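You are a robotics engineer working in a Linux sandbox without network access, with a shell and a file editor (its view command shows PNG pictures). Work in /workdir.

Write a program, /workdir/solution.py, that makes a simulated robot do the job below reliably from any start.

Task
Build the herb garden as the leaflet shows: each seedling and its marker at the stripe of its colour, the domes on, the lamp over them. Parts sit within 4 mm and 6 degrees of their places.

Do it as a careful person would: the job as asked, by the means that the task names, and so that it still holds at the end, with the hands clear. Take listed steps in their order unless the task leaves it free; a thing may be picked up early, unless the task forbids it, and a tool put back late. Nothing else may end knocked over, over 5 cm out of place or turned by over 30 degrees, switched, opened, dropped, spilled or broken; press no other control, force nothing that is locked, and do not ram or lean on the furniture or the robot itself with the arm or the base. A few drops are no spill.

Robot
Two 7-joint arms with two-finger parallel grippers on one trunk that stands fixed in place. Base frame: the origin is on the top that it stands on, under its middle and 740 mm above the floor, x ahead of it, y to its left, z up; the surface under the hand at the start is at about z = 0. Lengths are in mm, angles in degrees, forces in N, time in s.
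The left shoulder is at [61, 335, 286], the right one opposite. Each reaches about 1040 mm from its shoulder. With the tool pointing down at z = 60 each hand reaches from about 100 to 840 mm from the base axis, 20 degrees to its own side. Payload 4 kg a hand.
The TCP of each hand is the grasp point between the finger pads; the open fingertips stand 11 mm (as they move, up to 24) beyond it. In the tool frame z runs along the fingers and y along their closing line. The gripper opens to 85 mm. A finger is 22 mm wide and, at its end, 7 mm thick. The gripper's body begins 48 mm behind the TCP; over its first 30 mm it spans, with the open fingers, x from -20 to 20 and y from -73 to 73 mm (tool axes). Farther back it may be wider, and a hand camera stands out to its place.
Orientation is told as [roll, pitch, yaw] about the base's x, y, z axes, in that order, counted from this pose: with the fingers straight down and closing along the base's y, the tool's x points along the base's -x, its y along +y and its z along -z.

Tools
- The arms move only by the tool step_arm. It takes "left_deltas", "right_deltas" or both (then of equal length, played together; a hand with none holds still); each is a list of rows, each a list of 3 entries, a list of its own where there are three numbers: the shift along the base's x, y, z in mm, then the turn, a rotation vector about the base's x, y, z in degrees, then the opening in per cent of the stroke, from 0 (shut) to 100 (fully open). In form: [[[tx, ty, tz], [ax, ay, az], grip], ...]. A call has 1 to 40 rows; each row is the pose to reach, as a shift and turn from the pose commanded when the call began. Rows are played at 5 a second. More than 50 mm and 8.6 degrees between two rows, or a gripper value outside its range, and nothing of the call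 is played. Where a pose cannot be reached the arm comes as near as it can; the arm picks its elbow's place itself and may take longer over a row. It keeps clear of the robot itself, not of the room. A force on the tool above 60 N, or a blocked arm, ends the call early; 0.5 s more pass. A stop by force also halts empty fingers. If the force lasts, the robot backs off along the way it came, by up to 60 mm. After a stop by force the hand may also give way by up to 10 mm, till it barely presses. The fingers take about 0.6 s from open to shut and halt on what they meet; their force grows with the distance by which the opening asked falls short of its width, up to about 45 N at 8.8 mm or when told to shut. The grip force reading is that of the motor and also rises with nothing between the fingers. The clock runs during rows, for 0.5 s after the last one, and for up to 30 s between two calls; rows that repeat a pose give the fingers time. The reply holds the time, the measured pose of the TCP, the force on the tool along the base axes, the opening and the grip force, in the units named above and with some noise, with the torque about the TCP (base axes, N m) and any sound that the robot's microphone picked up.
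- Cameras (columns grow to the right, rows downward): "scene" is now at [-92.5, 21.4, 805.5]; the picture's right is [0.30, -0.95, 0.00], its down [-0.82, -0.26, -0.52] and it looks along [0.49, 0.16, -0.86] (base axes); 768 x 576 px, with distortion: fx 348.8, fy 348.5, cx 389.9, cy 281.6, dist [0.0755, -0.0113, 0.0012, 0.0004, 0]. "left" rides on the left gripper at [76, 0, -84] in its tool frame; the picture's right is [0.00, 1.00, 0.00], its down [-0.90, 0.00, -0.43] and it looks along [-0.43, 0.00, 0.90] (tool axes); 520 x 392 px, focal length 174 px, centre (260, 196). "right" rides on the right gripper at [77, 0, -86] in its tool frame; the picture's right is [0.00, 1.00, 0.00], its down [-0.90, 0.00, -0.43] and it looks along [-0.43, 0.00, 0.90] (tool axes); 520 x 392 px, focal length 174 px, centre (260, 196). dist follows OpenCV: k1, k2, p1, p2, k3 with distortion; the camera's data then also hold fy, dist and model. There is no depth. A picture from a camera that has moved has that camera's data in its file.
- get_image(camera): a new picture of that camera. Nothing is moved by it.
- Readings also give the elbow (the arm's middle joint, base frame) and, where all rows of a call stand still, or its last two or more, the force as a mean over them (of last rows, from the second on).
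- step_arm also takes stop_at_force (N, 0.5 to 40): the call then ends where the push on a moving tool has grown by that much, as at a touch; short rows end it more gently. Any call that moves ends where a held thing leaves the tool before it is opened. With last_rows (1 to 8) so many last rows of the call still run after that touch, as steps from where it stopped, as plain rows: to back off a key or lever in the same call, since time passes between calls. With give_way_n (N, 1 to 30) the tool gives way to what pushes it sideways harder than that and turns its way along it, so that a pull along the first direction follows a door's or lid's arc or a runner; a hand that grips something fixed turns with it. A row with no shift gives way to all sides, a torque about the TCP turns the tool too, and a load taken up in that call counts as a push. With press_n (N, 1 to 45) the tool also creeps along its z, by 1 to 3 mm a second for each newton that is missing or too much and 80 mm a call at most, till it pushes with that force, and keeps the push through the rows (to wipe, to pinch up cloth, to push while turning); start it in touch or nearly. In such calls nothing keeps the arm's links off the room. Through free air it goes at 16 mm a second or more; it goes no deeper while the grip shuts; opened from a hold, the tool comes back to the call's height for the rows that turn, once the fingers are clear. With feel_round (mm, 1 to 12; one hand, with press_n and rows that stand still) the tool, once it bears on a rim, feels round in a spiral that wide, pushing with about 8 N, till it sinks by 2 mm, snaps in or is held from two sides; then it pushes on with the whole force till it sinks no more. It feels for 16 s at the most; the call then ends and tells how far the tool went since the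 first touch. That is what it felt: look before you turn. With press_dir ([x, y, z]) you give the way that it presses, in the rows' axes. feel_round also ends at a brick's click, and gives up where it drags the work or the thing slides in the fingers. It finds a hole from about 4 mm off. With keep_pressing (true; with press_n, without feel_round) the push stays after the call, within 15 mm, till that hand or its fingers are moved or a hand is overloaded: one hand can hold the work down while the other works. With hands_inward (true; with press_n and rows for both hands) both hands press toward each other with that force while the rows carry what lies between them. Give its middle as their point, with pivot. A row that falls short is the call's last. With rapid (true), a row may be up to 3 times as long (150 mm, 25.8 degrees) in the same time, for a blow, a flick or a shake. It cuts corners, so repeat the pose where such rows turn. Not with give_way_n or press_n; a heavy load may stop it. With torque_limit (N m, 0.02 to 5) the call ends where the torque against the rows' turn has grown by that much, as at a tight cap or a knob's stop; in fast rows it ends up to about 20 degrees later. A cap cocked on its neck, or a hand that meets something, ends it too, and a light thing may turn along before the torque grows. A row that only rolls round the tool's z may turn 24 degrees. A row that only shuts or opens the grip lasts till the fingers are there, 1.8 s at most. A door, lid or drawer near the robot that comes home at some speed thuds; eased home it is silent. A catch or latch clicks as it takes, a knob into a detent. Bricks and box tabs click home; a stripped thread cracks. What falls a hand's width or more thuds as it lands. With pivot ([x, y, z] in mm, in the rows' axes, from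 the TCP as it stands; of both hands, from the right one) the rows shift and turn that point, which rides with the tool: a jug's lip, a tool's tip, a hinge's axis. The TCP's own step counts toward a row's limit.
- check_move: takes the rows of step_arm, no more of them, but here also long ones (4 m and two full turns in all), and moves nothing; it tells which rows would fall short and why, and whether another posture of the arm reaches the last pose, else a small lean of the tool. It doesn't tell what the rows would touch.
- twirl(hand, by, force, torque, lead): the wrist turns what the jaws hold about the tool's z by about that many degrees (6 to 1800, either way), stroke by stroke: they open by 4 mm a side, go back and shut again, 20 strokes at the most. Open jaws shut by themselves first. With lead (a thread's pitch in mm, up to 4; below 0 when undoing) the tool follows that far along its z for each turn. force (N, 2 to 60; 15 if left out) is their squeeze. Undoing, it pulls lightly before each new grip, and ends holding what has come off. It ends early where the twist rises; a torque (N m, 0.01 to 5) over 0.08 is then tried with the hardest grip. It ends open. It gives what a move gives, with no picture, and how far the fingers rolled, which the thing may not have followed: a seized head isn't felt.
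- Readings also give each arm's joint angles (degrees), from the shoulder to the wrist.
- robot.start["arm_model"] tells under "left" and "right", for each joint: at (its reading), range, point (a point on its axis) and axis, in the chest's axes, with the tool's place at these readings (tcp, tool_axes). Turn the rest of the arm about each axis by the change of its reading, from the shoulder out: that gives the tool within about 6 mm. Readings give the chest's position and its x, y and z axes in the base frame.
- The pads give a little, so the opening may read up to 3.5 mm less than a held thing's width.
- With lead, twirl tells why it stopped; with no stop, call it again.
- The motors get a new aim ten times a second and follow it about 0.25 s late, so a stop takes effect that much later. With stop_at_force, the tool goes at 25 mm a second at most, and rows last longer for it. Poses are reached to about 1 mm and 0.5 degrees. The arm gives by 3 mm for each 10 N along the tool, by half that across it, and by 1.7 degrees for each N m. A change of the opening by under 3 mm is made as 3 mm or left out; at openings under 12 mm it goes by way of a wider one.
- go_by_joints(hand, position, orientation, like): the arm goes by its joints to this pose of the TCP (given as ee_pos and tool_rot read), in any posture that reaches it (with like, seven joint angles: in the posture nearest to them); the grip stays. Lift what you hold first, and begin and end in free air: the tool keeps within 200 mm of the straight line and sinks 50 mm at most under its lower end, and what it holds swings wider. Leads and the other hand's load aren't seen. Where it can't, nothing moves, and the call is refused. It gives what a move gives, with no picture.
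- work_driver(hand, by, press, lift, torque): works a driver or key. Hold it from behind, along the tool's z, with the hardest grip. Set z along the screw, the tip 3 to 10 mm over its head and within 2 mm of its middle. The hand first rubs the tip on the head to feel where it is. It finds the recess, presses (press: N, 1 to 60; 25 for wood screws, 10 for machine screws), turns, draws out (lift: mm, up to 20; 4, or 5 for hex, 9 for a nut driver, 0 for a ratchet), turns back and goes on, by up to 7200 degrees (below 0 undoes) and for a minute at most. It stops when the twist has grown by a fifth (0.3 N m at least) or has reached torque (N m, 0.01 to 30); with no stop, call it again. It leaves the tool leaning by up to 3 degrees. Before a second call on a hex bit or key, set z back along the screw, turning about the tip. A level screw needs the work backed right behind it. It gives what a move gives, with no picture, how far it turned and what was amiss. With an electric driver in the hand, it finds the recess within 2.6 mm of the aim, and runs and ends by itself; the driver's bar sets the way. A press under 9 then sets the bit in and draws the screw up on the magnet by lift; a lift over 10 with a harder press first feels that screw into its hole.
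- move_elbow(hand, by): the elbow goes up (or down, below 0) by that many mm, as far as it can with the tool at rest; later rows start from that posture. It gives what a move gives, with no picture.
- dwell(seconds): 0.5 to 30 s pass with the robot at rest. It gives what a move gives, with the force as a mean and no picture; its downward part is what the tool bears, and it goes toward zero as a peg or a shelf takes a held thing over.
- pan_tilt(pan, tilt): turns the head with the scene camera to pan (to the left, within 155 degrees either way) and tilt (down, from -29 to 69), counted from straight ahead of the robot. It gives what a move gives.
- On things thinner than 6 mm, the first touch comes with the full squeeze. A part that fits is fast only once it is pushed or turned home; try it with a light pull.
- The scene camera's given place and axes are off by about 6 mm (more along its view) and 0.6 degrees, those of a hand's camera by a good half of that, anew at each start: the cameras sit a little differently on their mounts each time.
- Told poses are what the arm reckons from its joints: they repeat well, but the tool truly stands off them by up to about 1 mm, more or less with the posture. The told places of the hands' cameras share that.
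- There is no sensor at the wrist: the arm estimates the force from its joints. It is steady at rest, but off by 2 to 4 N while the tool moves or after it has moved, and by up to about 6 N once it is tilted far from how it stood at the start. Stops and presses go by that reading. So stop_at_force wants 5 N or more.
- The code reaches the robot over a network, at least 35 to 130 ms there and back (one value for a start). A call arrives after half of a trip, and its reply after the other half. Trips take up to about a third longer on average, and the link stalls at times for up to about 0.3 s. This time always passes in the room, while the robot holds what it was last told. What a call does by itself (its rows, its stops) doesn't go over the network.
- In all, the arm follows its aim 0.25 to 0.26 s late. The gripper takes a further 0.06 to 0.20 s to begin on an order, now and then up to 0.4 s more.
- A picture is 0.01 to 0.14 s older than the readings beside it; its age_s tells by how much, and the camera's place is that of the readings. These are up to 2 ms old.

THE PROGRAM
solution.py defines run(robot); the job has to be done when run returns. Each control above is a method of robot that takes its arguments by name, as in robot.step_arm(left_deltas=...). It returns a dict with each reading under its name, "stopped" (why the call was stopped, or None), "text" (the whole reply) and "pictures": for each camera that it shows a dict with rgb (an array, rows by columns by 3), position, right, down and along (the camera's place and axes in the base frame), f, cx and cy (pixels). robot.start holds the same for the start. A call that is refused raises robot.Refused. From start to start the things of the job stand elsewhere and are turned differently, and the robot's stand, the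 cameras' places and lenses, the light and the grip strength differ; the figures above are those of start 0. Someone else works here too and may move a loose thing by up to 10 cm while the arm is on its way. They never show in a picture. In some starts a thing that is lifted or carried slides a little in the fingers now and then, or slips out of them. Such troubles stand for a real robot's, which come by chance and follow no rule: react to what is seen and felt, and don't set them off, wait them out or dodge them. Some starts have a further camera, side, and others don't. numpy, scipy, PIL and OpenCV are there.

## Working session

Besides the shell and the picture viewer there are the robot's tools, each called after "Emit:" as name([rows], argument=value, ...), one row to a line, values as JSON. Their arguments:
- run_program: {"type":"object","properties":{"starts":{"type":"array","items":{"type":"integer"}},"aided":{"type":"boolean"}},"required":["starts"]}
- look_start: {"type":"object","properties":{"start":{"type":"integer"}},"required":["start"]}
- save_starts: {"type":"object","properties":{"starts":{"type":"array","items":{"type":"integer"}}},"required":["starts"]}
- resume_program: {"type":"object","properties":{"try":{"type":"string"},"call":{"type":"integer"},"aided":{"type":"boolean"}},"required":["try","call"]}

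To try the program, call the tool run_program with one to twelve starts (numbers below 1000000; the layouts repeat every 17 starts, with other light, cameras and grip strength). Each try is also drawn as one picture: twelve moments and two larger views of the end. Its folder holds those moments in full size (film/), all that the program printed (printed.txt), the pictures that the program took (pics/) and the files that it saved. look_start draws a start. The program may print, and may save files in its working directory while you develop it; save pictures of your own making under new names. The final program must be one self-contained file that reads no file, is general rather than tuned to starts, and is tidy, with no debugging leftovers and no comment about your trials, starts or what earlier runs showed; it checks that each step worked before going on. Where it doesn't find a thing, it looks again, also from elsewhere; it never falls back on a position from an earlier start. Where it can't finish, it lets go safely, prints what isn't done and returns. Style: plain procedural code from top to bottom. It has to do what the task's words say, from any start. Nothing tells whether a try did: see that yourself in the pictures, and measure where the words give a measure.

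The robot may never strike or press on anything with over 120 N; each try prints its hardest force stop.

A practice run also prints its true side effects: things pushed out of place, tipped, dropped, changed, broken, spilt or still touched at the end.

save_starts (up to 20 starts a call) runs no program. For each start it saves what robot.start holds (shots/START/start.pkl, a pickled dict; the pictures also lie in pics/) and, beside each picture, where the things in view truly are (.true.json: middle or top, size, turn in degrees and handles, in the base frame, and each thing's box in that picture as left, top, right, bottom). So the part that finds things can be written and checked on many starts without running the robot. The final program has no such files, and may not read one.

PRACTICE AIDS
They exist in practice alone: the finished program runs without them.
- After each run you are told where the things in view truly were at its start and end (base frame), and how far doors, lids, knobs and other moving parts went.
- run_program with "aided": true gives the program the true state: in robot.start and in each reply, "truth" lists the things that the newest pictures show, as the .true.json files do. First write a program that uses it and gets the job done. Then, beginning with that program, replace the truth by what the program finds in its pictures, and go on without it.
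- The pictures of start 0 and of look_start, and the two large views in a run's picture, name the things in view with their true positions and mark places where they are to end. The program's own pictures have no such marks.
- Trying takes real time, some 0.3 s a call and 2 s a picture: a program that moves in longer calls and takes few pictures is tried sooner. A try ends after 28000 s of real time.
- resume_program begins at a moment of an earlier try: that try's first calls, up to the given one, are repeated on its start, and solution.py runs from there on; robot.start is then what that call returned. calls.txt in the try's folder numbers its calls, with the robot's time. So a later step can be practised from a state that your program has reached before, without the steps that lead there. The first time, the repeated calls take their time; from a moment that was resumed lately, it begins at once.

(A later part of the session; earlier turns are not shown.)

```bash
cd /workdir && cat src/d_motion.py src/e_survey.py
```

```text
# ---------------------------------------------------------------- where the parts are

def relocate(name, T):
    """Give a part a new pose; whatever sits on it goes along."""
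    change = T @ inverse(parts[name]["pose"])
    for other, part in parts.items():
        if part["on"] == name:
            relocate(other, change @ part["pose"])
    parts[name]["pose"] = T


def root(name):
    """The lowest part of the stack that a part belongs to."""
    return root(parts[name]["on"]) if parts[name]["on"] in parts else name


def load(hand):
    return next((name for name, part in parts.items() if part["on"] == hand), None)


def held(hand):
    """The pose of a hand's load in its tool frame."""
    return inverse(state["tool"][hand]) @ parts[load(hand)]["pose"]


# ---------------------------------------------------------------- room round the arms

def partner(hand):
    return HANDS[1 - HANDS.index(hand)]


def room(points, names):
    """How far each point is from the table, the walls, the clutter and those of these parts that rest."""
    distance = np.minimum(points[:, 2], clutter_distance(points))
    x, y, z = np.ascontiguousarray(points.T)
    for part in (parts[name] for name in names if parts[name]["on"] not in HANDS):
        corners = apply(part["pose"], corners_of(part["model"]))
        low, high = corners.min(0) - 45, corners.max(0) + 45
        close = np.flatnonzero((x > low[0]) & (x < high[0]) & (y > low[1]) & (y < high[1]) & (z < high[2]))
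        local = apply(inverse(part["pose"]), points[close])
        for piece in solids(part["model"]) if len(close) else ():
            gaps = (piece["planes"][:, :3] @ local.T + piece["planes"][:, 3:]).max(0)
            distance[close] = np.minimum(distance[close], gaps)
    return np.minimum(distance, -off_table(points, walls=True))


def arm_points(hand, T):
    """Points along the upper arm, the forearm and the hand, ending at the camera."""
    joints = [SHOULDER[hand], *posture(hand, T)[1:], T[..., :3, 3] - 30 * T[..., :3, 2]]
    links = [a + share * (b - a) for a, b in zip(joints, joints[1:]) for share in (0.25, 0.5, 0.75, 1.)]
    return np.stack(links + [T[..., :3, :] @ [60., 0., -110., 1.]], -2)


@functools.lru_cache(maxsize=200)
def hand_points(width):
    """Points on the hand in the tool frame, and the room that each of them needs."""
    pads, links = finger_spans(width)
    groups = [(skin(pads, 8), 0.), (skin(links, 14), 3.), (skin(HAND_BODY, 20), 9.)]
    return np.vstack([np.c_[points, np.full(len(points), need)] for points, need in groups])


def margins(hand, poses, width, cargo=(), obstacles=parts):
    """For each tool pose, the room to spare at many points of the hand, its cargo and the arm.

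    The other arm is taken to be at its resting pose.
    """
    points = np.vstack([hand_points(width), np.pad(np.reshape(cargo, (-1, 3)), ((0, 0), (0, 1)))])
    spare = room(np.vstack([apply(T, points[:, :3]) for T in poses]), obstacles).reshape(len(poses), -1) - points[:, 3]
    arms, other = arm_points(hand, np.array(poses))[:, 3:].reshape(-1, 3), partner(hand)
    rival = np.vstack([arm_points(other, state["rest"][other]), SHOULDER[other], SHOULDER[other] - [0., 0., 100.]])
    around = np.minimum(clutter_distance(arms), -off_table(arms, walls=True)).reshape(len(poses), -1)[:, :7] - 65
    apart = np.minimum(norm(arms[:, None] - rival).min(1) - 140, norm(arms[:, :2]) - 85).reshape(len(poses), -1)
    return np.hstack([spare, around, apart])


def choose_rest(hand):
    """Give an arm the free resting pose that lies farthest out on its own side."""
    for azimuth in range(50, -1, -5):
        state["rest"][hand] = from_polar(hand, [SIDE[hand] * azimuth, 290., 340., SIDE[hand] * -60., 0., 0.])
        if margins(hand, [state["rest"][hand]], STROKE).min() > 10:
            return


def cargo_points(name):
    """Points on the edges of a part, in its own frame."""
    return np.vstack([piece["corners"] if piece["edges"] is None else piece["edges"][:, :3]
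                      for piece in parts[name]["model"]])


# ---------------------------------------------------------------- moving

RADII = ((0, 999), (300, 400), (480, 999), (0, 240))    # bounds on the wrist's radius round the shoulder


def take_readings(reply):
    """Note where the tools are. The aim, from which rows count, is drawn toward the measured pose."""
    state["reply"] = reply
    for hand in HANDS:
        T = pose(*reply[hand + "_ee_pos"], *reply[hand + "_tool_rot"][::-1]) @ TOLD_DOWN
        if load(hand):
            relocate(load(hand), T @ held(hand))
        error = difference(state["aim"].get(hand, T), T)
        state["tool"][hand], state["aim"][hand] = T, displaced(T, -0.7 * error * (norm(error) < 2.))


def width_of(hand):
    return state["reply"][hand + "_grip_width"]


def holds(hand):
    return state["reply"][hand + "_gripper_force"] > 1.3 and width_of(hand) > 2.2


def mark_lost(name):
    parts[name].update(on=None, lost=True)


def follow(hand, poses, **options):
    """Lead the tool through these poses; returns why it was stopped, if it was."""
    while poses:
        steps = [difference(state["aim"][hand], T).tolist() for T in poses[:40]]
        rows, done = [[step[:3], step[3:], state["grip"][hand]] for step in steps], len(steps)
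        state["aim"][hand] = poses[done - 1]
        take_readings(state["robot"].step_arm(**{hand + "_deltas": rows}, **options))
        stopped = state["reply"]["stopped"]
        if load(hand) and not holds(hand):
            mark_lost(load(hand))
            raise RuntimeError("it has slipped out of the fingers")
        if stopped and "left the tool" not in stopped:
            return stopped
        if stopped:     # the fingers still hold what they should
            done = 1 + np.argmin([norm(difference(state["tool"][hand], T)) for T in poses[:done]])
        poses = poses[done:]
    return None


def spaced(path, step, turn):
    """Poses along a path from 0 to 1, at most step and turn apart."""
    fine = [path(u) for u in np.linspace(0., 1., 9)]
    gaps = np.array([difference(A, B) for A, B in zip(fine, fine[1:])])
    count = int(8 * max(norm(gaps[:, :3]).max() / step, norm(gaps[:, 3:]).max() / turn)) + 1
    return [path(k / count) for k in range(1, count + 1)]


def line(A, B, step):
    return spaced(lambda u: displaced(A, u * difference(A, B)), step, min(step, 7.))


def slide(hand, goal, step=30., **options):
    return follow(hand, line(state["aim"][hand], goal, step), **options)


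def creep(hand, goal, step=5., force=10.):
    """Go straight to a pose slowly, stopping at a touch."""
    return slide(hand, goal, step, stop_at_force=force)


def set_grip(hand, width):
    state["grip"][hand] = float(np.clip(100 * width / STROKE, 0., 100.))
    follow(hand, [state["aim"][hand]] * 2)


def routes(hand, start, goal, width=STROKE, cargo=(), obstacles=parts):
    """Free ways between two poses, each roomier than the last: up, round the shoulder and down."""
    given = margins(hand, [start, goal], width, cargo, obstacles).min(0) - 3
    a, b, most = to_polar(hand, start), to_polar(hand, goal), 0.
    for height, radii in itertools.product(np.arange(max(a[2], b[2]), 520., 35.), RADII):
        reach = np.sqrt(715 ** 2 - (height + 24) ** 2)
        vias = [np.r_[p[0], min(np.clip(p[1], *radii), reach), height, p[3:]] for p in (a, b)]
        poses = []
        for p, q in zip([a] + vias, vias + [b]):
            if norm(q - p) > 0.5:
                poses += spaced(lambda u: from_polar(hand, p + u * (q - p)), 36. if len(cargo) else 44., 7.5)
                poses.append(poses[-1])
        poses = poses[:-1] or [goal]
        if strain(hand, np.array(poses)).max() < 100 + strain(hand, start):
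            spare = margins(hand, poses, width, cargo, obstacles).min(0)
            tightest = spare[spare < given].min(initial=20.)
            if tightest > most + 2:
                most = tightest
                yield poses
            if most >= 18:
                return


def way_to(hand, goal):
    """The best route of a hand as it now stands, with its load; None if there is none."""
    cargo = apply(held(hand), cargo_points(load(hand))) if load(hand) else ()
    width = max(width_of(hand), state["grip"][hand] * STROKE / 100)
    return [None, *routes(hand, state["tool"][hand], goal, width, cargo)][-1]


def go_by_joints(hand, goal):
    orientation = Rotation.from_matrix((goal @ TOLD_DOWN)[:3, :3]).as_euler("xyz", degrees=True)
    take_readings(state["robot"].go_by_joints(hand=hand, position=goal[:3, 3].tolist(), orientation=orientation.tolist(),
                                              like=posture(hand, goal)[0].tolist()))


def elbow_astray(hand, inward, outward):
    """Whether the elbow has wandered from the top of its circle by more than this."""
    drift = np.array(state["reply"][hand + "_elbow"]) - posture(hand, state["tool"][hand])[1]
    return norm(drift) > inward or drift[1] * SIDE[hand] > outward


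def go(hand, goal):
    """Follow a free route in short stretches, so that the elbow cannot swing out toward a wall unnoticed."""
    if elbow_astray(hand, 100., 45.) and not load(hand):
        high = raised(state["tool"][hand], max(0., 280. - state["tool"][hand][2, 3]))
        if strain(hand, high) < 100 and margins(hand, [high], STROKE).min() > 40:
            slide(hand, high, 44.)
            go_by_joints(hand, high)
    poses, stopped = way_to(hand, goal), None
    if poses is None:
        raise RuntimeError(f"no free way for the {hand} hand")
    for stretch in np.array_split(poses, 1 + len(poses) // 11):
        stopped = follow(hand, list(stretch))
        if stopped:
            break
        if elbow_astray(hand, 170., 70.):
            take_readings(state["robot"].move_elbow(hand=hand, by=150.))
    if stopped or norm(difference(state["tool"][hand], goal)[:3]) > 10:
        raise RuntimeError(f"the {hand} hand did not arrive: {stopped or 'out of reach'}")


def rests(hand):
    return norm(difference(state["tool"][hand], state["rest"][hand])) < 15


def retire(hand):
    if not rests(hand):
        go(hand, state["rest"][hand])


def travel(hand, goal):
    """Take a hand through free air to a pose, once the other one is at rest."""
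    retire(partner(hand))
    go(hand, goal)


def snapshot(hand):
    """Take a picture. Where the tool is told to be from its camera is averaged over all pictures."""
    picture = state["robot"].get_image(camera=hand)["pictures"][hand]
    state["offsets"][hand].append(inverse(told_camera(picture)) @ state["tool"][hand])
    last = state["offsets"][hand][-1]
    state["tool_in_camera"][hand] = displaced(last, np.median([difference(last, T) for T in state["offsets"][hand]], 0))
    view = make_view(hand, picture, width_of(hand))
    carve(view)
    return view


# ---------------------------------------------------------------- looking round

def look_at(point, distance, hands=HANDS, earlier=()):
    """Take a picture of a point from a free place, and from another side than the earlier views."""
    options = []
    for hand, heading, lean in itertools.product(hands, range(0, 360, 20), (-15., 0., 15.)):
        T = pose(yaw=heading, pitch=lean) @ CAMERA_AHEAD
        T[:3, 3] = point - apply(T @ inverse(state["tool_in_camera"][hand]), [0., -0.1 * distance, distance])
        away = difference(state["tool"][hand], T)
        likeness = sum(max(0., 100. - norm(difference(view["tool"], T)[3:])) for view in earlier)
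        options.append((strain(hand, T) + 0.01 * norm(away[:3]) + 0.02 * norm(away[3:]) + 0.1 * (likeness + abs(lean)),
                        hand, T))
    for _, hand, T in sorted(options, key=rating):
        if strain(hand, T) < 60 and margins(hand, [T], STROKE).min() > 25 and any(routes(hand, state["tool"][hand], T)):
            state["grip"][hand] = 100.
            travel(hand, T)
            return snapshot(hand)
    return None


def hiding_places(near):
    """Points of the table to look at: unexplained low things first, then a grid, the nearest first."""
    clutter_distance(np.zeros((1, 3)))
    heights = (state["clutter"] < 0).sum(2)
    labels, count = ndimage.label(heights > 0)
    lumps = [GRID_CORNER[:2] + CELL * np.argwhere(labels == i).mean(0) for i in range(1, count + 1)
             if heights[labels == i].max() * CELL < 150]
    grid = np.array(list(itertools.product(np.arange(80., 800., 220.), np.arange(-880., 900., 220.))))
    spots = sorted(grid[off_table(grid) < 0], key=lambda spot: norm(spot - near[:2]))
    return [np.r_[spot, 30.] for spot in lumps + spots]


def missing():
    return [name for kind in WANTED for name in names_of(kind) if name not in parts]


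def survey_from_above():
    """Bring both arms into their upright posture and picture the table from above."""
    for hand in sorted(HANDS, key=lambda hand: SIDE[hand] * state["tool"][hand][1, 3]):
        state["rest"][hand] = from_polar(hand, [0., 330., 330., -SIDE[hand] * 100., 0., 0.])
        go_by_joints(hand, state["rest"][hand])
    views = [snapshot(hand) for hand in HANDS]
    for hand in HANDS:
        travel(hand, from_polar(hand, [-SIDE[hand] * 40., 400., 340., 0., 0., 0.]))
        views.append(snapshot(hand))
        for y in (60., 280., 500., 720.):
            row = (pose(x, SIDE[hand] * y, 355.) @ CAMERA_AHEAD for x in np.arange(640., 380., -20.))
            lookout = next((T for T in row if strain(hand, T) < 6 and margins(hand, [T], STROKE).min() > 25), None)
            if lookout is not None and way_to(hand, lookout):
                travel(hand, lookout)
                views.append(snapshot(hand))
        state["rest"][hand] = from_polar(hand, [0., 330., 340., 0., 0., 0.])
        retire(hand)
        views.append(snapshot(hand))
    return views


def read_colours(views, name, patches):
    """The herb whose colour each of three patches on a part has; by hue, purple < red < yellow."""
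    for attempt in range(5):
        hues = [[], [], []]
        for view, (i, patch) in itertools.product(views, enumerate(patches)):
            area = paint(view, [patch], parts[name]["pose"], np.zeros(view["clear"].shape, np.uint8)) > 0
            hue, strength, _ = cv2.cvtColor(view["image"], cv2.COLOR_RGB2HSV)[area & view["clear"]].T
            hues[i] += list(wrap(hue[strength > 0.25]))
        if min(map(len, hues)) > 30:
            middles = [np.median(hue) for hue in hues]
            if np.diff(np.sort(middles)).min() > 12:
                return [("thyme", "basil", "chives")[rank] for rank in np.argsort(np.argsort(middles))]
        view = look_at(apply(parts[name]["pose"], patches[1]["middle"]), 260., earlier=views[len(views) - attempt:])
        views += [view] if view else []
    raise RuntimeError(f"the colours on the {name} cannot be read")


def survey():
    """Find every part, calibrate the cameras and read the colours; returns the herbs in the deck's order."""
    views = survey_from_above()
    take_stock(views)
    adjust(views, 2.)
    for view in views:
        carve(view)
    for hand in HANDS:
        choose_rest(hand)
    for spot in hiding_places(np.array([300., 0.])):
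        view = missing() and look_at(spot, 330.)
        if view:
            views.append(view)
            take_stock(views)
    if missing():
        raise RuntimeError("not found: " + ", ".join(missing()))
    for hand in HANDS:
        close = []
        for distance in (250., 230., 250.):
            view = look_at(apply(parts["tank"]["pose"], [0., 0., 40.]), distance, [hand], close)
            close += [view] if view else []
        views += close
    calibrate(views)
    state["calibrated"] = True
    stripes = [box((x - 17, x + 17), (STRIPE_Y - 5, STRIPE_Y + 5), (5, 6)) for x in STATIONS]
    herbs = read_colours(views, "deck", stripes)
    markers = read_colours(views, "full rack", MODELS["full rack"][2:])
    rack = parts.pop("full rack")["pose"]
    parts["rack"] = dict(model=MODELS["rack"], pose=rack, on=None)
    contents = [(herb + " marker", pose(x, 0., 8.)) for herb, x in zip(markers, RACK_SLOTS)]
    for name, place in contents + [("post", pose(RACK_POST, 0., 6.))]:
        parts[name] = dict(model=MODELS[name], pose=rack @ place, on="rack")
    return herbs
```

```bash
cd /workdir && sed -n 1,400p src/f_job.py
```

```text
# ---------------------------------------------------------------- keeping track of the parts

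# How far a pose may be off: on the table, in a stack, in its seat and in the fingers.
NEARBY, ASTRAY = (3., 3., 0.7, 0.15, 0.15, 1.5), (6., 6., 0.7, 0.15, 0.15, 4.)
SNUG, LEANING = (0.8, 0.8, 0.4, 0.1, 0.1, 0.4), (0.8, 0.8, 0.4, 0.7, 0.7, 1.)
IN_PLACE, ASKEW = (2., 2., 2., 2., 2., 2.), (5., 5., 6., 7., 7., 4.)
FIRM, SHIFTED, TURNED = (1., 0.6, 1., 0.4, 1., 0.4), (5., 0.6, 5., 0.4, 1.5, 0.4), (6., 0.6, 6., 0.4, 10., 0.4)
# The tilts at which a part that has fallen can come to rest.
TIPPED = {"float": (98.8, 90.), "pot": (76.5, 180.), "seedling": (90., 82.4), "marker": (96.5,), "dome": (90., 180.),
          "post": (90.,), "lamp": (90., 180.)}
# In how many directions a part fits its place.
WAYS = {"float": 24, "pot": 24, "seedling": 24, "marker": 2, "dome": 24, "post": 4}
RACK_SEATS = {"marker": [pose(x, 0., 8.) for x in RACK_SLOTS], "post": [pose(RACK_POST, 0., 6.)]}


def kind_of(name):
    return name.rstrip(" 123").split()[-1]


def is_round(name):
    return name.rstrip(" 123") in ROUND


def upright(T):
    return tilt(T) < 25


def ways(name):
    return WAYS.get(kind_of(name), 1)


def stances(name):
    """The poses in which a part can rest at the origin, the upright one first."""
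    tipped = [pose(roll=angle) for angle in TIPPED.get(kind_of(name), ())]
    return [np.eye(4)] + [raised(T, -apply(T, corners_of(parts[name]["model"]))[:, 2].min()) for T in tipped]


def stance_like(name, T):
    return min(stances(name), key=lambda stance: abs(tilt(stance) - tilt(T)))


def laid_flat(name, T):
    """The pose on the table that comes nearest to this one."""
    hub, stance = hub_of(parts[name]["model"]), stance_like(name, T)
    flat = pose(yaw=bearing(T[:, 2]) + 90 if abs(stance[2, 2]) < 0.9 else bearing(T[:, 0])) @ stance
    flat[:2, 3] += (apply(T, hub) - apply(flat, hub))[:2]
    return flat


def settle(name):
    """Bring the estimate of a loose part back to the height and the tilt at which it rests."""
    stance = parts[name].get("stance", np.eye(4))
    flat = parts[name]["pose"] @ inverse(stance)
    relocate(name, pose(*flat[:2, 3], 0., bearing(flat[:, 0])) @ stance)


def recognise(view, name, spread):
    """Fit a part from where it is thought to be; the merit says how well edges and colour agree."""
    model, others = parts[name]["model"], all_but(name)
    found = fit([view], model, parts[name]["pose"], spread, others)
    # Colour says less of a part that sits in another, and nothing of a clear or a thin one.
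    leniency = 0.1 if parts[name]["on"] is None else 1. if kind_of(name) in ("dome", "float") else 0.4
    found["merit"] = min(found["support"], colour_share(view, model, found["pose"], others) + leniency)
    if parts[name]["on"] is None:       # a good silhouette makes up for faint edges or a side in the shade
        score = match(view, model, found["pose"], pyramids(view, model), 0.)[0]
        found["merit"] = max(found["merit"], (found["support"] + score) / 2 - 0.05)
    found["merit"] *= found["count"] > 15
    return found


def move_stack(name, T):
    """Give a part a new pose, and with it the stack that it belongs to."""
    base = root(name)
    relocate(base, T @ inverse(parts[name]["pose"]) @ parts[base]["pose"])


def anchor(name):
    """The part by which the stack of a part is best recognised."""
    return "deck" if root(name) == root("deck") else root(name)


def strangers(name):
    return [other for other in parts if root(other) != root(name)]


def leads(view, name, poses, around=None):
    """Scores and poses at which a view may show a part that rests as in one of these poses, best first."""
    ignore, found = explained(view, strangers(name)), []
    for T in poses:
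        turns = 1 if is_round(name) and abs(T[2, 2]) > 0.99 else 20
        found += search(view, parts[name]["model"], T, turns, ignore, 3, around)
    hub = hub_of(parts[name]["model"])
    return sorted((lead for lead in found if clutter_distance(apply(lead[1], [hub])) > 0), key=rating, reverse=True)


def seek(view, name):
    """Fits of a part that may have been moved, but has not fallen."""
    before, fits = parts[name]["pose"], []
    for _, T in leads(view, name, [before], None if parts[name].get("lost") else (before[:3, 3], 250.)):
        move_stack(name, T)
        move_stack(name, recognise(view, name, ASTRAY)["pose"])
        fits.append(recognise(view, name, NEARBY))
    move_stack(name, before)
    return fits


def in_plain_view(view, name):
    return share_in_sight(view, parts[name]["model"], parts[name]["pose"], strangers(name)) > 0.42


def spot(view, name):
    """Update a resting part and its stack from a view, also where it has been moved; whether the view shows it.

    A view of a few edges only may refine the pose, but is not trusted with a leap.
    """
    settle(root(name))
    base = anchor(name)
    best, lost = recognise(view, base, SNUG), parts[base].get("lost")
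    if lost or (best["merit"] < 0.9 and in_plain_view(view, base)):
        fits = [recognise(view, base, NEARBY)]
        if lost or max(best["merit"], fits[0]["merit"]) < 0.6:
            fits += seek(view, base)
        better = [found for found in fits if found["merit"] > max(best["merit"] + 0.05, 0.55)]
        best = max(better, key=lambda found: found["merit"], default=best)
    if best["merit"] < 0.5:
        return False
    move_stack(base, best["pose"])
    parts[base]["lost"] = False
    if name != base:
        found = recognise(view, name, SNUG if name == "tank" else LEANING)
        if found["merit"] > 0.5:
            relocate(name, found["pose"])
    return True


def review(view, around):
    """Update the loose parts near a point that the view shows well."""
    for name, part in parts.items():
        near = norm(part["pose"][:2, 3] - around[:2]) < 280
        if near and name == anchor(name) and name not in ["robot"] + carried():
            if share_in_sight(view, part["model"], part["pose"], strangers(name)) > 0.7:
                spot(view, name)


def rack_seats(name):
    """The host and seat of each place in the rack that a part could have."""
    return [("rack", seat) for seat in RACK_SEATS.get(kind_of(name), ())
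            if all(norm((parts["rack"]["pose"] @ seat - parts[other]["pose"])[:3, 3]) > 5 for other in all_but(name))]


def in_a_seat(view, name, seats):
    """Whether a view shows that a fallen part has dropped into one of these seats."""
    before = dict(parts[name])
    for host, seat in seats:
        parts[name].update(on=host, pose=parts[host]["pose"] @ seat)
        if recognise(view, name, IN_PLACE)["merit"] > 0.65:
            return True
    parts[name].update(before)
    return False


def pin_down(views, name):
    """The merit, pose and stance of a fallen part as two views show it, on the table or on other things."""
    model, others, fits = parts[name]["model"], all_but(name), []
    masks = [pyramids(view, model, explained(view, others)) for view in views]
    for _, lead in leads(views[0], name, stances(name))[:6]:
        free = triangulate(views, model, masks, lead)
        for T, spread in ((lead, ASTRAY), (laid_flat(name, free), ASTRAY), (free, ASKEW)):
            found = fit(views, model, fit(views, model, T, spread, others)["pose"], np.divide(spread, 2), others)
            score = np.mean([match(view, model, found["pose"], mask, 0.)[0] for view, mask in zip(views, masks)])
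            merit = (found["support"] + score) / 2 - 0.04 * (T is free)
            fits.append((merit, found["pose"], found["pose"] if T is free else T))
    return max(fits, key=rating, default=(0., None, None))


def track_down(view, name):
    """Find a fallen part from this view and from a closer one; whether it is found."""
    part = parts[name]
    for _, T in leads(view, name, stances(name))[:1]:
        part["pose"], size = T, norm(np.ptp(corners_of(part["model"]), axis=0))
        looks = (look_at(apply(T, hub_of(part["model"])), far + size / 2, earlier=[view]) for far in (180., 230., 290.))
        close = next(filter(None, looks), None)
        merit, found, stance = pin_down([close, view], name) if close else (0., None, None)
        if merit > 0.52:
            spin = pose(yaw=(bearing(stance[2]) - 90) * (is_round(name) and not upright(stance)))
            part.update(pose=found @ spin, stance=stance @ spin)
            return True
    return False


def find(name, seats):
    """Look for a part, first where it was and then all over the table."""
    settle(root(name))
    views, last = [], np.r_[parts[name]["pose"][:2, 3], 30.]
    fallen = name not in ("tank", "rack") and parts[name]["on"] is None
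    for point in [last, last] + hiding_places(last):
        view = look_at(point, 300., earlier=views[-1:])
        if view:
            views.append(view)
            if (in_a_seat(view, name, seats) or track_down(view, name)) if fallen else spot(view, name):
                parts[name]["lost"] = False
                return
    raise RuntimeError(f"the {name} is nowhere to be seen")


def measure_load(view):
    """Update the pose of the part in the fingers, where it may have slid; whether the view shows it."""
    hand, name = view["hand"], load(view["hand"])
    part, grip = parts[name], view["tool"] @ pose(z=fingertip(width_of(hand)) - 8)
    narrowing = (width_of(hand) + 0.7) / part["width"] if kind_of(name) in SQUEEZE else 1.
    squeeze = inverse(part["hold"]) @ np.diag([1., narrowing, 1., 1.]) @ part["hold"]
    start, best = view["tool"] @ part["hold"] @ squeeze, None
    for spread in (FIRM, SHIFTED, TURNED):
        found = fit([view], part["model"], start, spread, all_but(name), grip)
        found["hold"] = inverse(view["tool"]) @ found["pose"] @ inverse(squeeze)
        if best is None or (best["support"] < 0.75 and found["support"] > best["support"] + 0.15):
            part["hold"], best = part["hold"] if best is None else found["hold"], found
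    relocate(name, state["tool"][hand] @ best["hold"])
    return best["support"] > 0.35


# ---------------------------------------------------------------- choosing a grasp

# Where the fingertips meet a standing part, its width there and the sides on which the camera may stand.
ALL_ROUND = range(0, 360, 15)
GRIPS = {
    "float": [((0, 0, 60), 7., ALL_ROUND)],
    "deck": [((x, -34, 8), 6., (90, 270)) for x in (40, -40)],
    "pot": [((0, 0, 42.5), 47., ALL_ROUND)],
    "seedling": [((0, 0, 49), 38., ALL_ROUND)],
    "marker": [((0, 0, 29), 4., (0, 180))],
    "dome": [((0, 0, 22), 56.6, ALL_ROUND)],
    "post": [((0, 0, 142), 14., (0, 90, 180, 270))],
    "lamp": [((0, LAMP_ARM, 4), 24.8, (90,))] + [((x, 0, 4), 32., (0, 180)) for x in (32, -32)]
    + [((0, LAMP_ARM, 4), 24.8, (270,))],
}
# Where a part that has tipped over can be pinched: the point, the axis of the closing line and the width.
PINCHES = {
    "float": [((0, 0, 50), 0, 7.), ((0, 0, 8), 0, 25.)],
    "pot": [((0, 0, 39.5), 0, 56.), ((0, 0, 26), 2, 52.)],
    "seedling": [((0, 0, 46), 0, 38.)],
    "marker": [((0, 0, 38), 0, 32.4), ((0, 0, 38), 1, 4.), ((0, 0, 25.3), 2, 50.6)],
    "dome": [((0, 0, 22), 0, 56.6)],
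    "post": [((0, 0, z), axis, 14.) for z in (130, 60) for axis in (0, 1)],
    "lamp": [((0, LAMP_ARM, 12.5), 0, 24.8)] + [((x, 0, 12.5), axis, width) for axis, width in ((1, 32.), (2, 25.))
                                                for x in (32, -32)],
}
# How far a part goes into its place.
DEPTH = {"float": 17., "deck": 30., "pot": 38., "seedling": 48., "marker": 22., "dome": 44., "post": 37., "lamp": 20.}
LEANS = (0., 15., -15., 30., -30., 37., -37., 45., -45., 52., -52., 60.)
BEST_LEAN = {"marker": 20., "deck": -8.}    # let the camera see under the flange and past the deck
SQUEEZE = {"dome": 3.5, "pot": 7.}          # thin cups would turn oval in the full grip
PICK_GAPS, RELEASE_GAP = (16., 8.), 10.     # the narrow gap serves between close neighbours
DIP = (-1.9, 4.5)                           # the deck's pitch and roll as its first corner enters the tank
DETOUR = 12.                                # the cost of setting a part down on its way
PATIENCE = 40.                              # seconds of thought about the stopovers toward one place


def grips(name, T):
    """The grips for a part at this pose: a frame in the part with z up, the width and the camera's sides."""
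    if upright(T):
        return [(pose(*point), width, headings) for point, width, headings in GRIPS[kind_of(name)]]
    up, found = T[2, :3], []
    spin = pose(yaw=(bearing(up) + 90) * is_round(name))
    for point, axis, width in PINCHES.get(kind_of(name), ()):
        closing, frame = spin[:3, axis], pose(*point)
        if abs(closing @ up) < 0.5:
            ahead = unit(np.cross(closing, up))
            frame[:3, :3] = np.c_[ahead, closing, np.cross(ahead, closing)]
            headings = ALL_ROUND if is_round(name) and tilt(T) > 170 else (0, 180)
            found += [(frame @ pose(z=-depth), width, headings) for depth in (10., 5., 2.5)]
    return found


def grasp_pose(width, heading, lean):
    """The tool's pose in the frame of a grip; a leaning pad meets the part near its lower corner."""
    shift = 6 * np.clip(lean / 25, -1, 1)
    rise = (11 - abs(shift)) * abs(np.sin(np.radians(lean)))
    return pose(0., 0., rise, heading, lean) @ CAMERA_AHEAD @ pose(-shift, 0., -fingertip(width))


def grasps(name, T):
    """The costs, tool poses in the part's frame, widths and gaps of all grasps for a part at this pose."""
    rows = []
    for (rank, (grip, width, headings)), lean in itertools.product(enumerate(grips(name, T)), LEANS):
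        off = abs(lean - BEST_LEAN.get(kind_of(name), 0.) * upright(T))
        rows += [(0.15 * off + 0.004 * off ** 2 + rank + PICK_GAPS[0] - gap, grip @ grasp_pose(width, heading, lean), width, gap)
                 for heading in headings for gap in PICK_GAPS]
    return [np.array(column) for column in zip(*rows)]


def effort(hand, T):
    """A cost, from the arm's posture, for coming straight down to these poses; over 100 is out of reach."""
    azimuth, radius = to_polar(hand, T)[:2]
    cost = np.maximum(strain(hand, T), strain(hand, raised(T, 90.)))
    return cost + 0.02 * np.maximum(radius - 480, 0) + 0.1 * np.maximum(abs(azimuth) - 55, 0)


def crowding(hand, T, opening, obstacles):
    """A cost for what stands near the way straight down to a pose; 100 where it is blocked."""
    if margins(hand, [T], opening, (), obstacles).min() < 0.3:
        return 100.
    spare = margins(hand, [raised(T, height) for height in (7., 35., 90., 150.)], opening, (), obstacles).min()
    return 100. if spare < 0.3 else 5 * max(0., 7. - spare)


def turns_of(name):
    return np.array([pose(yaw=turn) for turn in np.linspace(0., 360., ways(name), endpoint=False)])


def seatings(hand, name, seat, tools, headings):
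    """The costs and the tool's poses for setting a part down, by grasp and by the part's turn in its seat."""
    ends = seat @ turns_of(name) @ tools[:, None]
    lean = 180 - tilt(ends)
    costs = effort(hand, ends) + 0.02 * lean + 0.5 * np.maximum(lean - 45, 0) + 100 * (lean > 68)
    if name == "deck":
        costs += strain(hand, seat @ pose(0., 0., 0., 0., *DIP) @ tools[:, None])
    return costs + 0.015 * abs(to_polar(hand, ends)[3] - headings[:, None]), ends


def pairings(name, start, seat, least):
    """Ways to take a part and set it down, cheapest first by the arms' postures."""
    found = []
    for hand in HANDS if grips(name, start) else ():
        costs, tools, widths, gaps = grasps(name, start)
        picks, tried = start @ tools, np.reshape(state["tried"], (-1, 1, 4, 4))
        headings, now = to_polar(hand, picks)[3], to_polar(hand, state["tool"][hand])[3]
        costs += effort(hand, picks) + rests(hand) + 0.01 * abs(headings - now)
        costs += 3 * (norm((tried - picks) @ [30., 0., 50., 1.]) < 25).sum(0)
        near = np.flatnonzero(costs < least)
        totals, ends = seatings(hand, name, seat, tools[near], headings[near])
        totals += costs[near, None]
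        found += [(totals[k, turn], hand, tools[near[k]], widths[near[k]], gaps[near[k]], ends[k, turn])
                  for k, turn in np.argwhere(totals < least)]
    return sorted(found, key=rating)


def choose_grasp(name, start, seat, known, least=100.):
    """The cost, hand, grasp, width and gap that serve best at a part's start, on its way and at its seat, or None.

    known: the crowding at the poses that have been examined before.
    """
    best, dead_ends, others = None, 0, all_but(name)
    for cost, hand, grasp, width, gap, end in pairings(name, start, seat, least):
        if cost >= least or dead_ends > 5:
            break
        checks = {(hand, opening, np.rint(20 * T).astype(int).tobytes()): (T, opening, obstacles)
                  for T, opening, obstacles in ((start @ grasp, width + gap, parts), (end, width + RELEASE_GAP, others))}
        for key in sorted(checks, key=lambda key: key not in known):
            if cost < least and key not in known:
                known[key] = crowding(hand, *checks[key])
            cost += known.get(key, 0.)
        if cost < least:
            lifted, cargo = raised(start @ grasp, 70.), apply(inverse(grasp), cargo_points(name))
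            if (any(routes(hand, state["rest"][hand], lifted, width + gap))
                    and any(routes(hand, lifted, raised(end, 70.), width, cargo, others))):
                least, best = cost, (cost, hand, grasp, width, gap)
            else:
                dead_ends += 1
    return best


def stopovers(name, near, stance):
    """Hosts and seats at which a part can be set down for a while; places on the table belong to the robot."""
    if upright(stance) and kind_of(name) in RACK_SEATS:
        return rack_seats(name)
    footprint = apply(stance, cargo_points(name)) * [1, 1, 0] + [0., 0., 25.]
    yaws = [0.] if is_round(name) and upright(stance) else np.arange(0., 360., 45.)
    pitch = 60. if upright(stance) else 90.
    spots = sorted(itertools.product(np.arange(140., 560., pitch), np.arange(-660., 700., pitch)),
                   key=lambda spot: norm(spot - near[:2]))
    places = (pose(x, y, 0., yaw) for x, y in spots for yaw in yaws)
    free = (("robot", place @ stance) for place in places if room(apply(place, footprint), all_but(name)).min() > 24)
    return list(itertools.islice(free, 160))


def plan_legs(name, host, seat, stops, known):
    """The first move toward a seat, straight there or by one of these stopovers; None if there is none."""
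    start, goal, begun = parts[name]["pose"], parts[host]["pose"] @ seat, time.process_time()
    best, target = choose_grasp(name, start, goal, known), (host, seat)
    least = best[0] - DETOUR if best else 200.
    for number, (stop, place) in enumerate(stops):
        if least < 12 + 15 * (not upright(start)) + number / 3 or time.process_time() > begun + PATIENCE:
            break
        there = parts[stop]["pose"] @ place
        second = choose_grasp(name, there, goal, known, min(least - 3, 100.))
        first = second and choose_grasp(name, start, there, known, min(least - second[0], 100.))
        if first:
            least, best, target = first[0] + second[0], first, (stop, place)
    return best and best[1:] + target


def plan_move(name, host, seat):
    """The hand, grasp, width, gap, host and seat of a part's next move: to its place, or to a stopover.

    A part that has tipped over may first have to be laid where it can be stood up.
    """
    start, (standing, lying), known = parts[name]["pose"], (stances(name) * 2)[:2], {}
```

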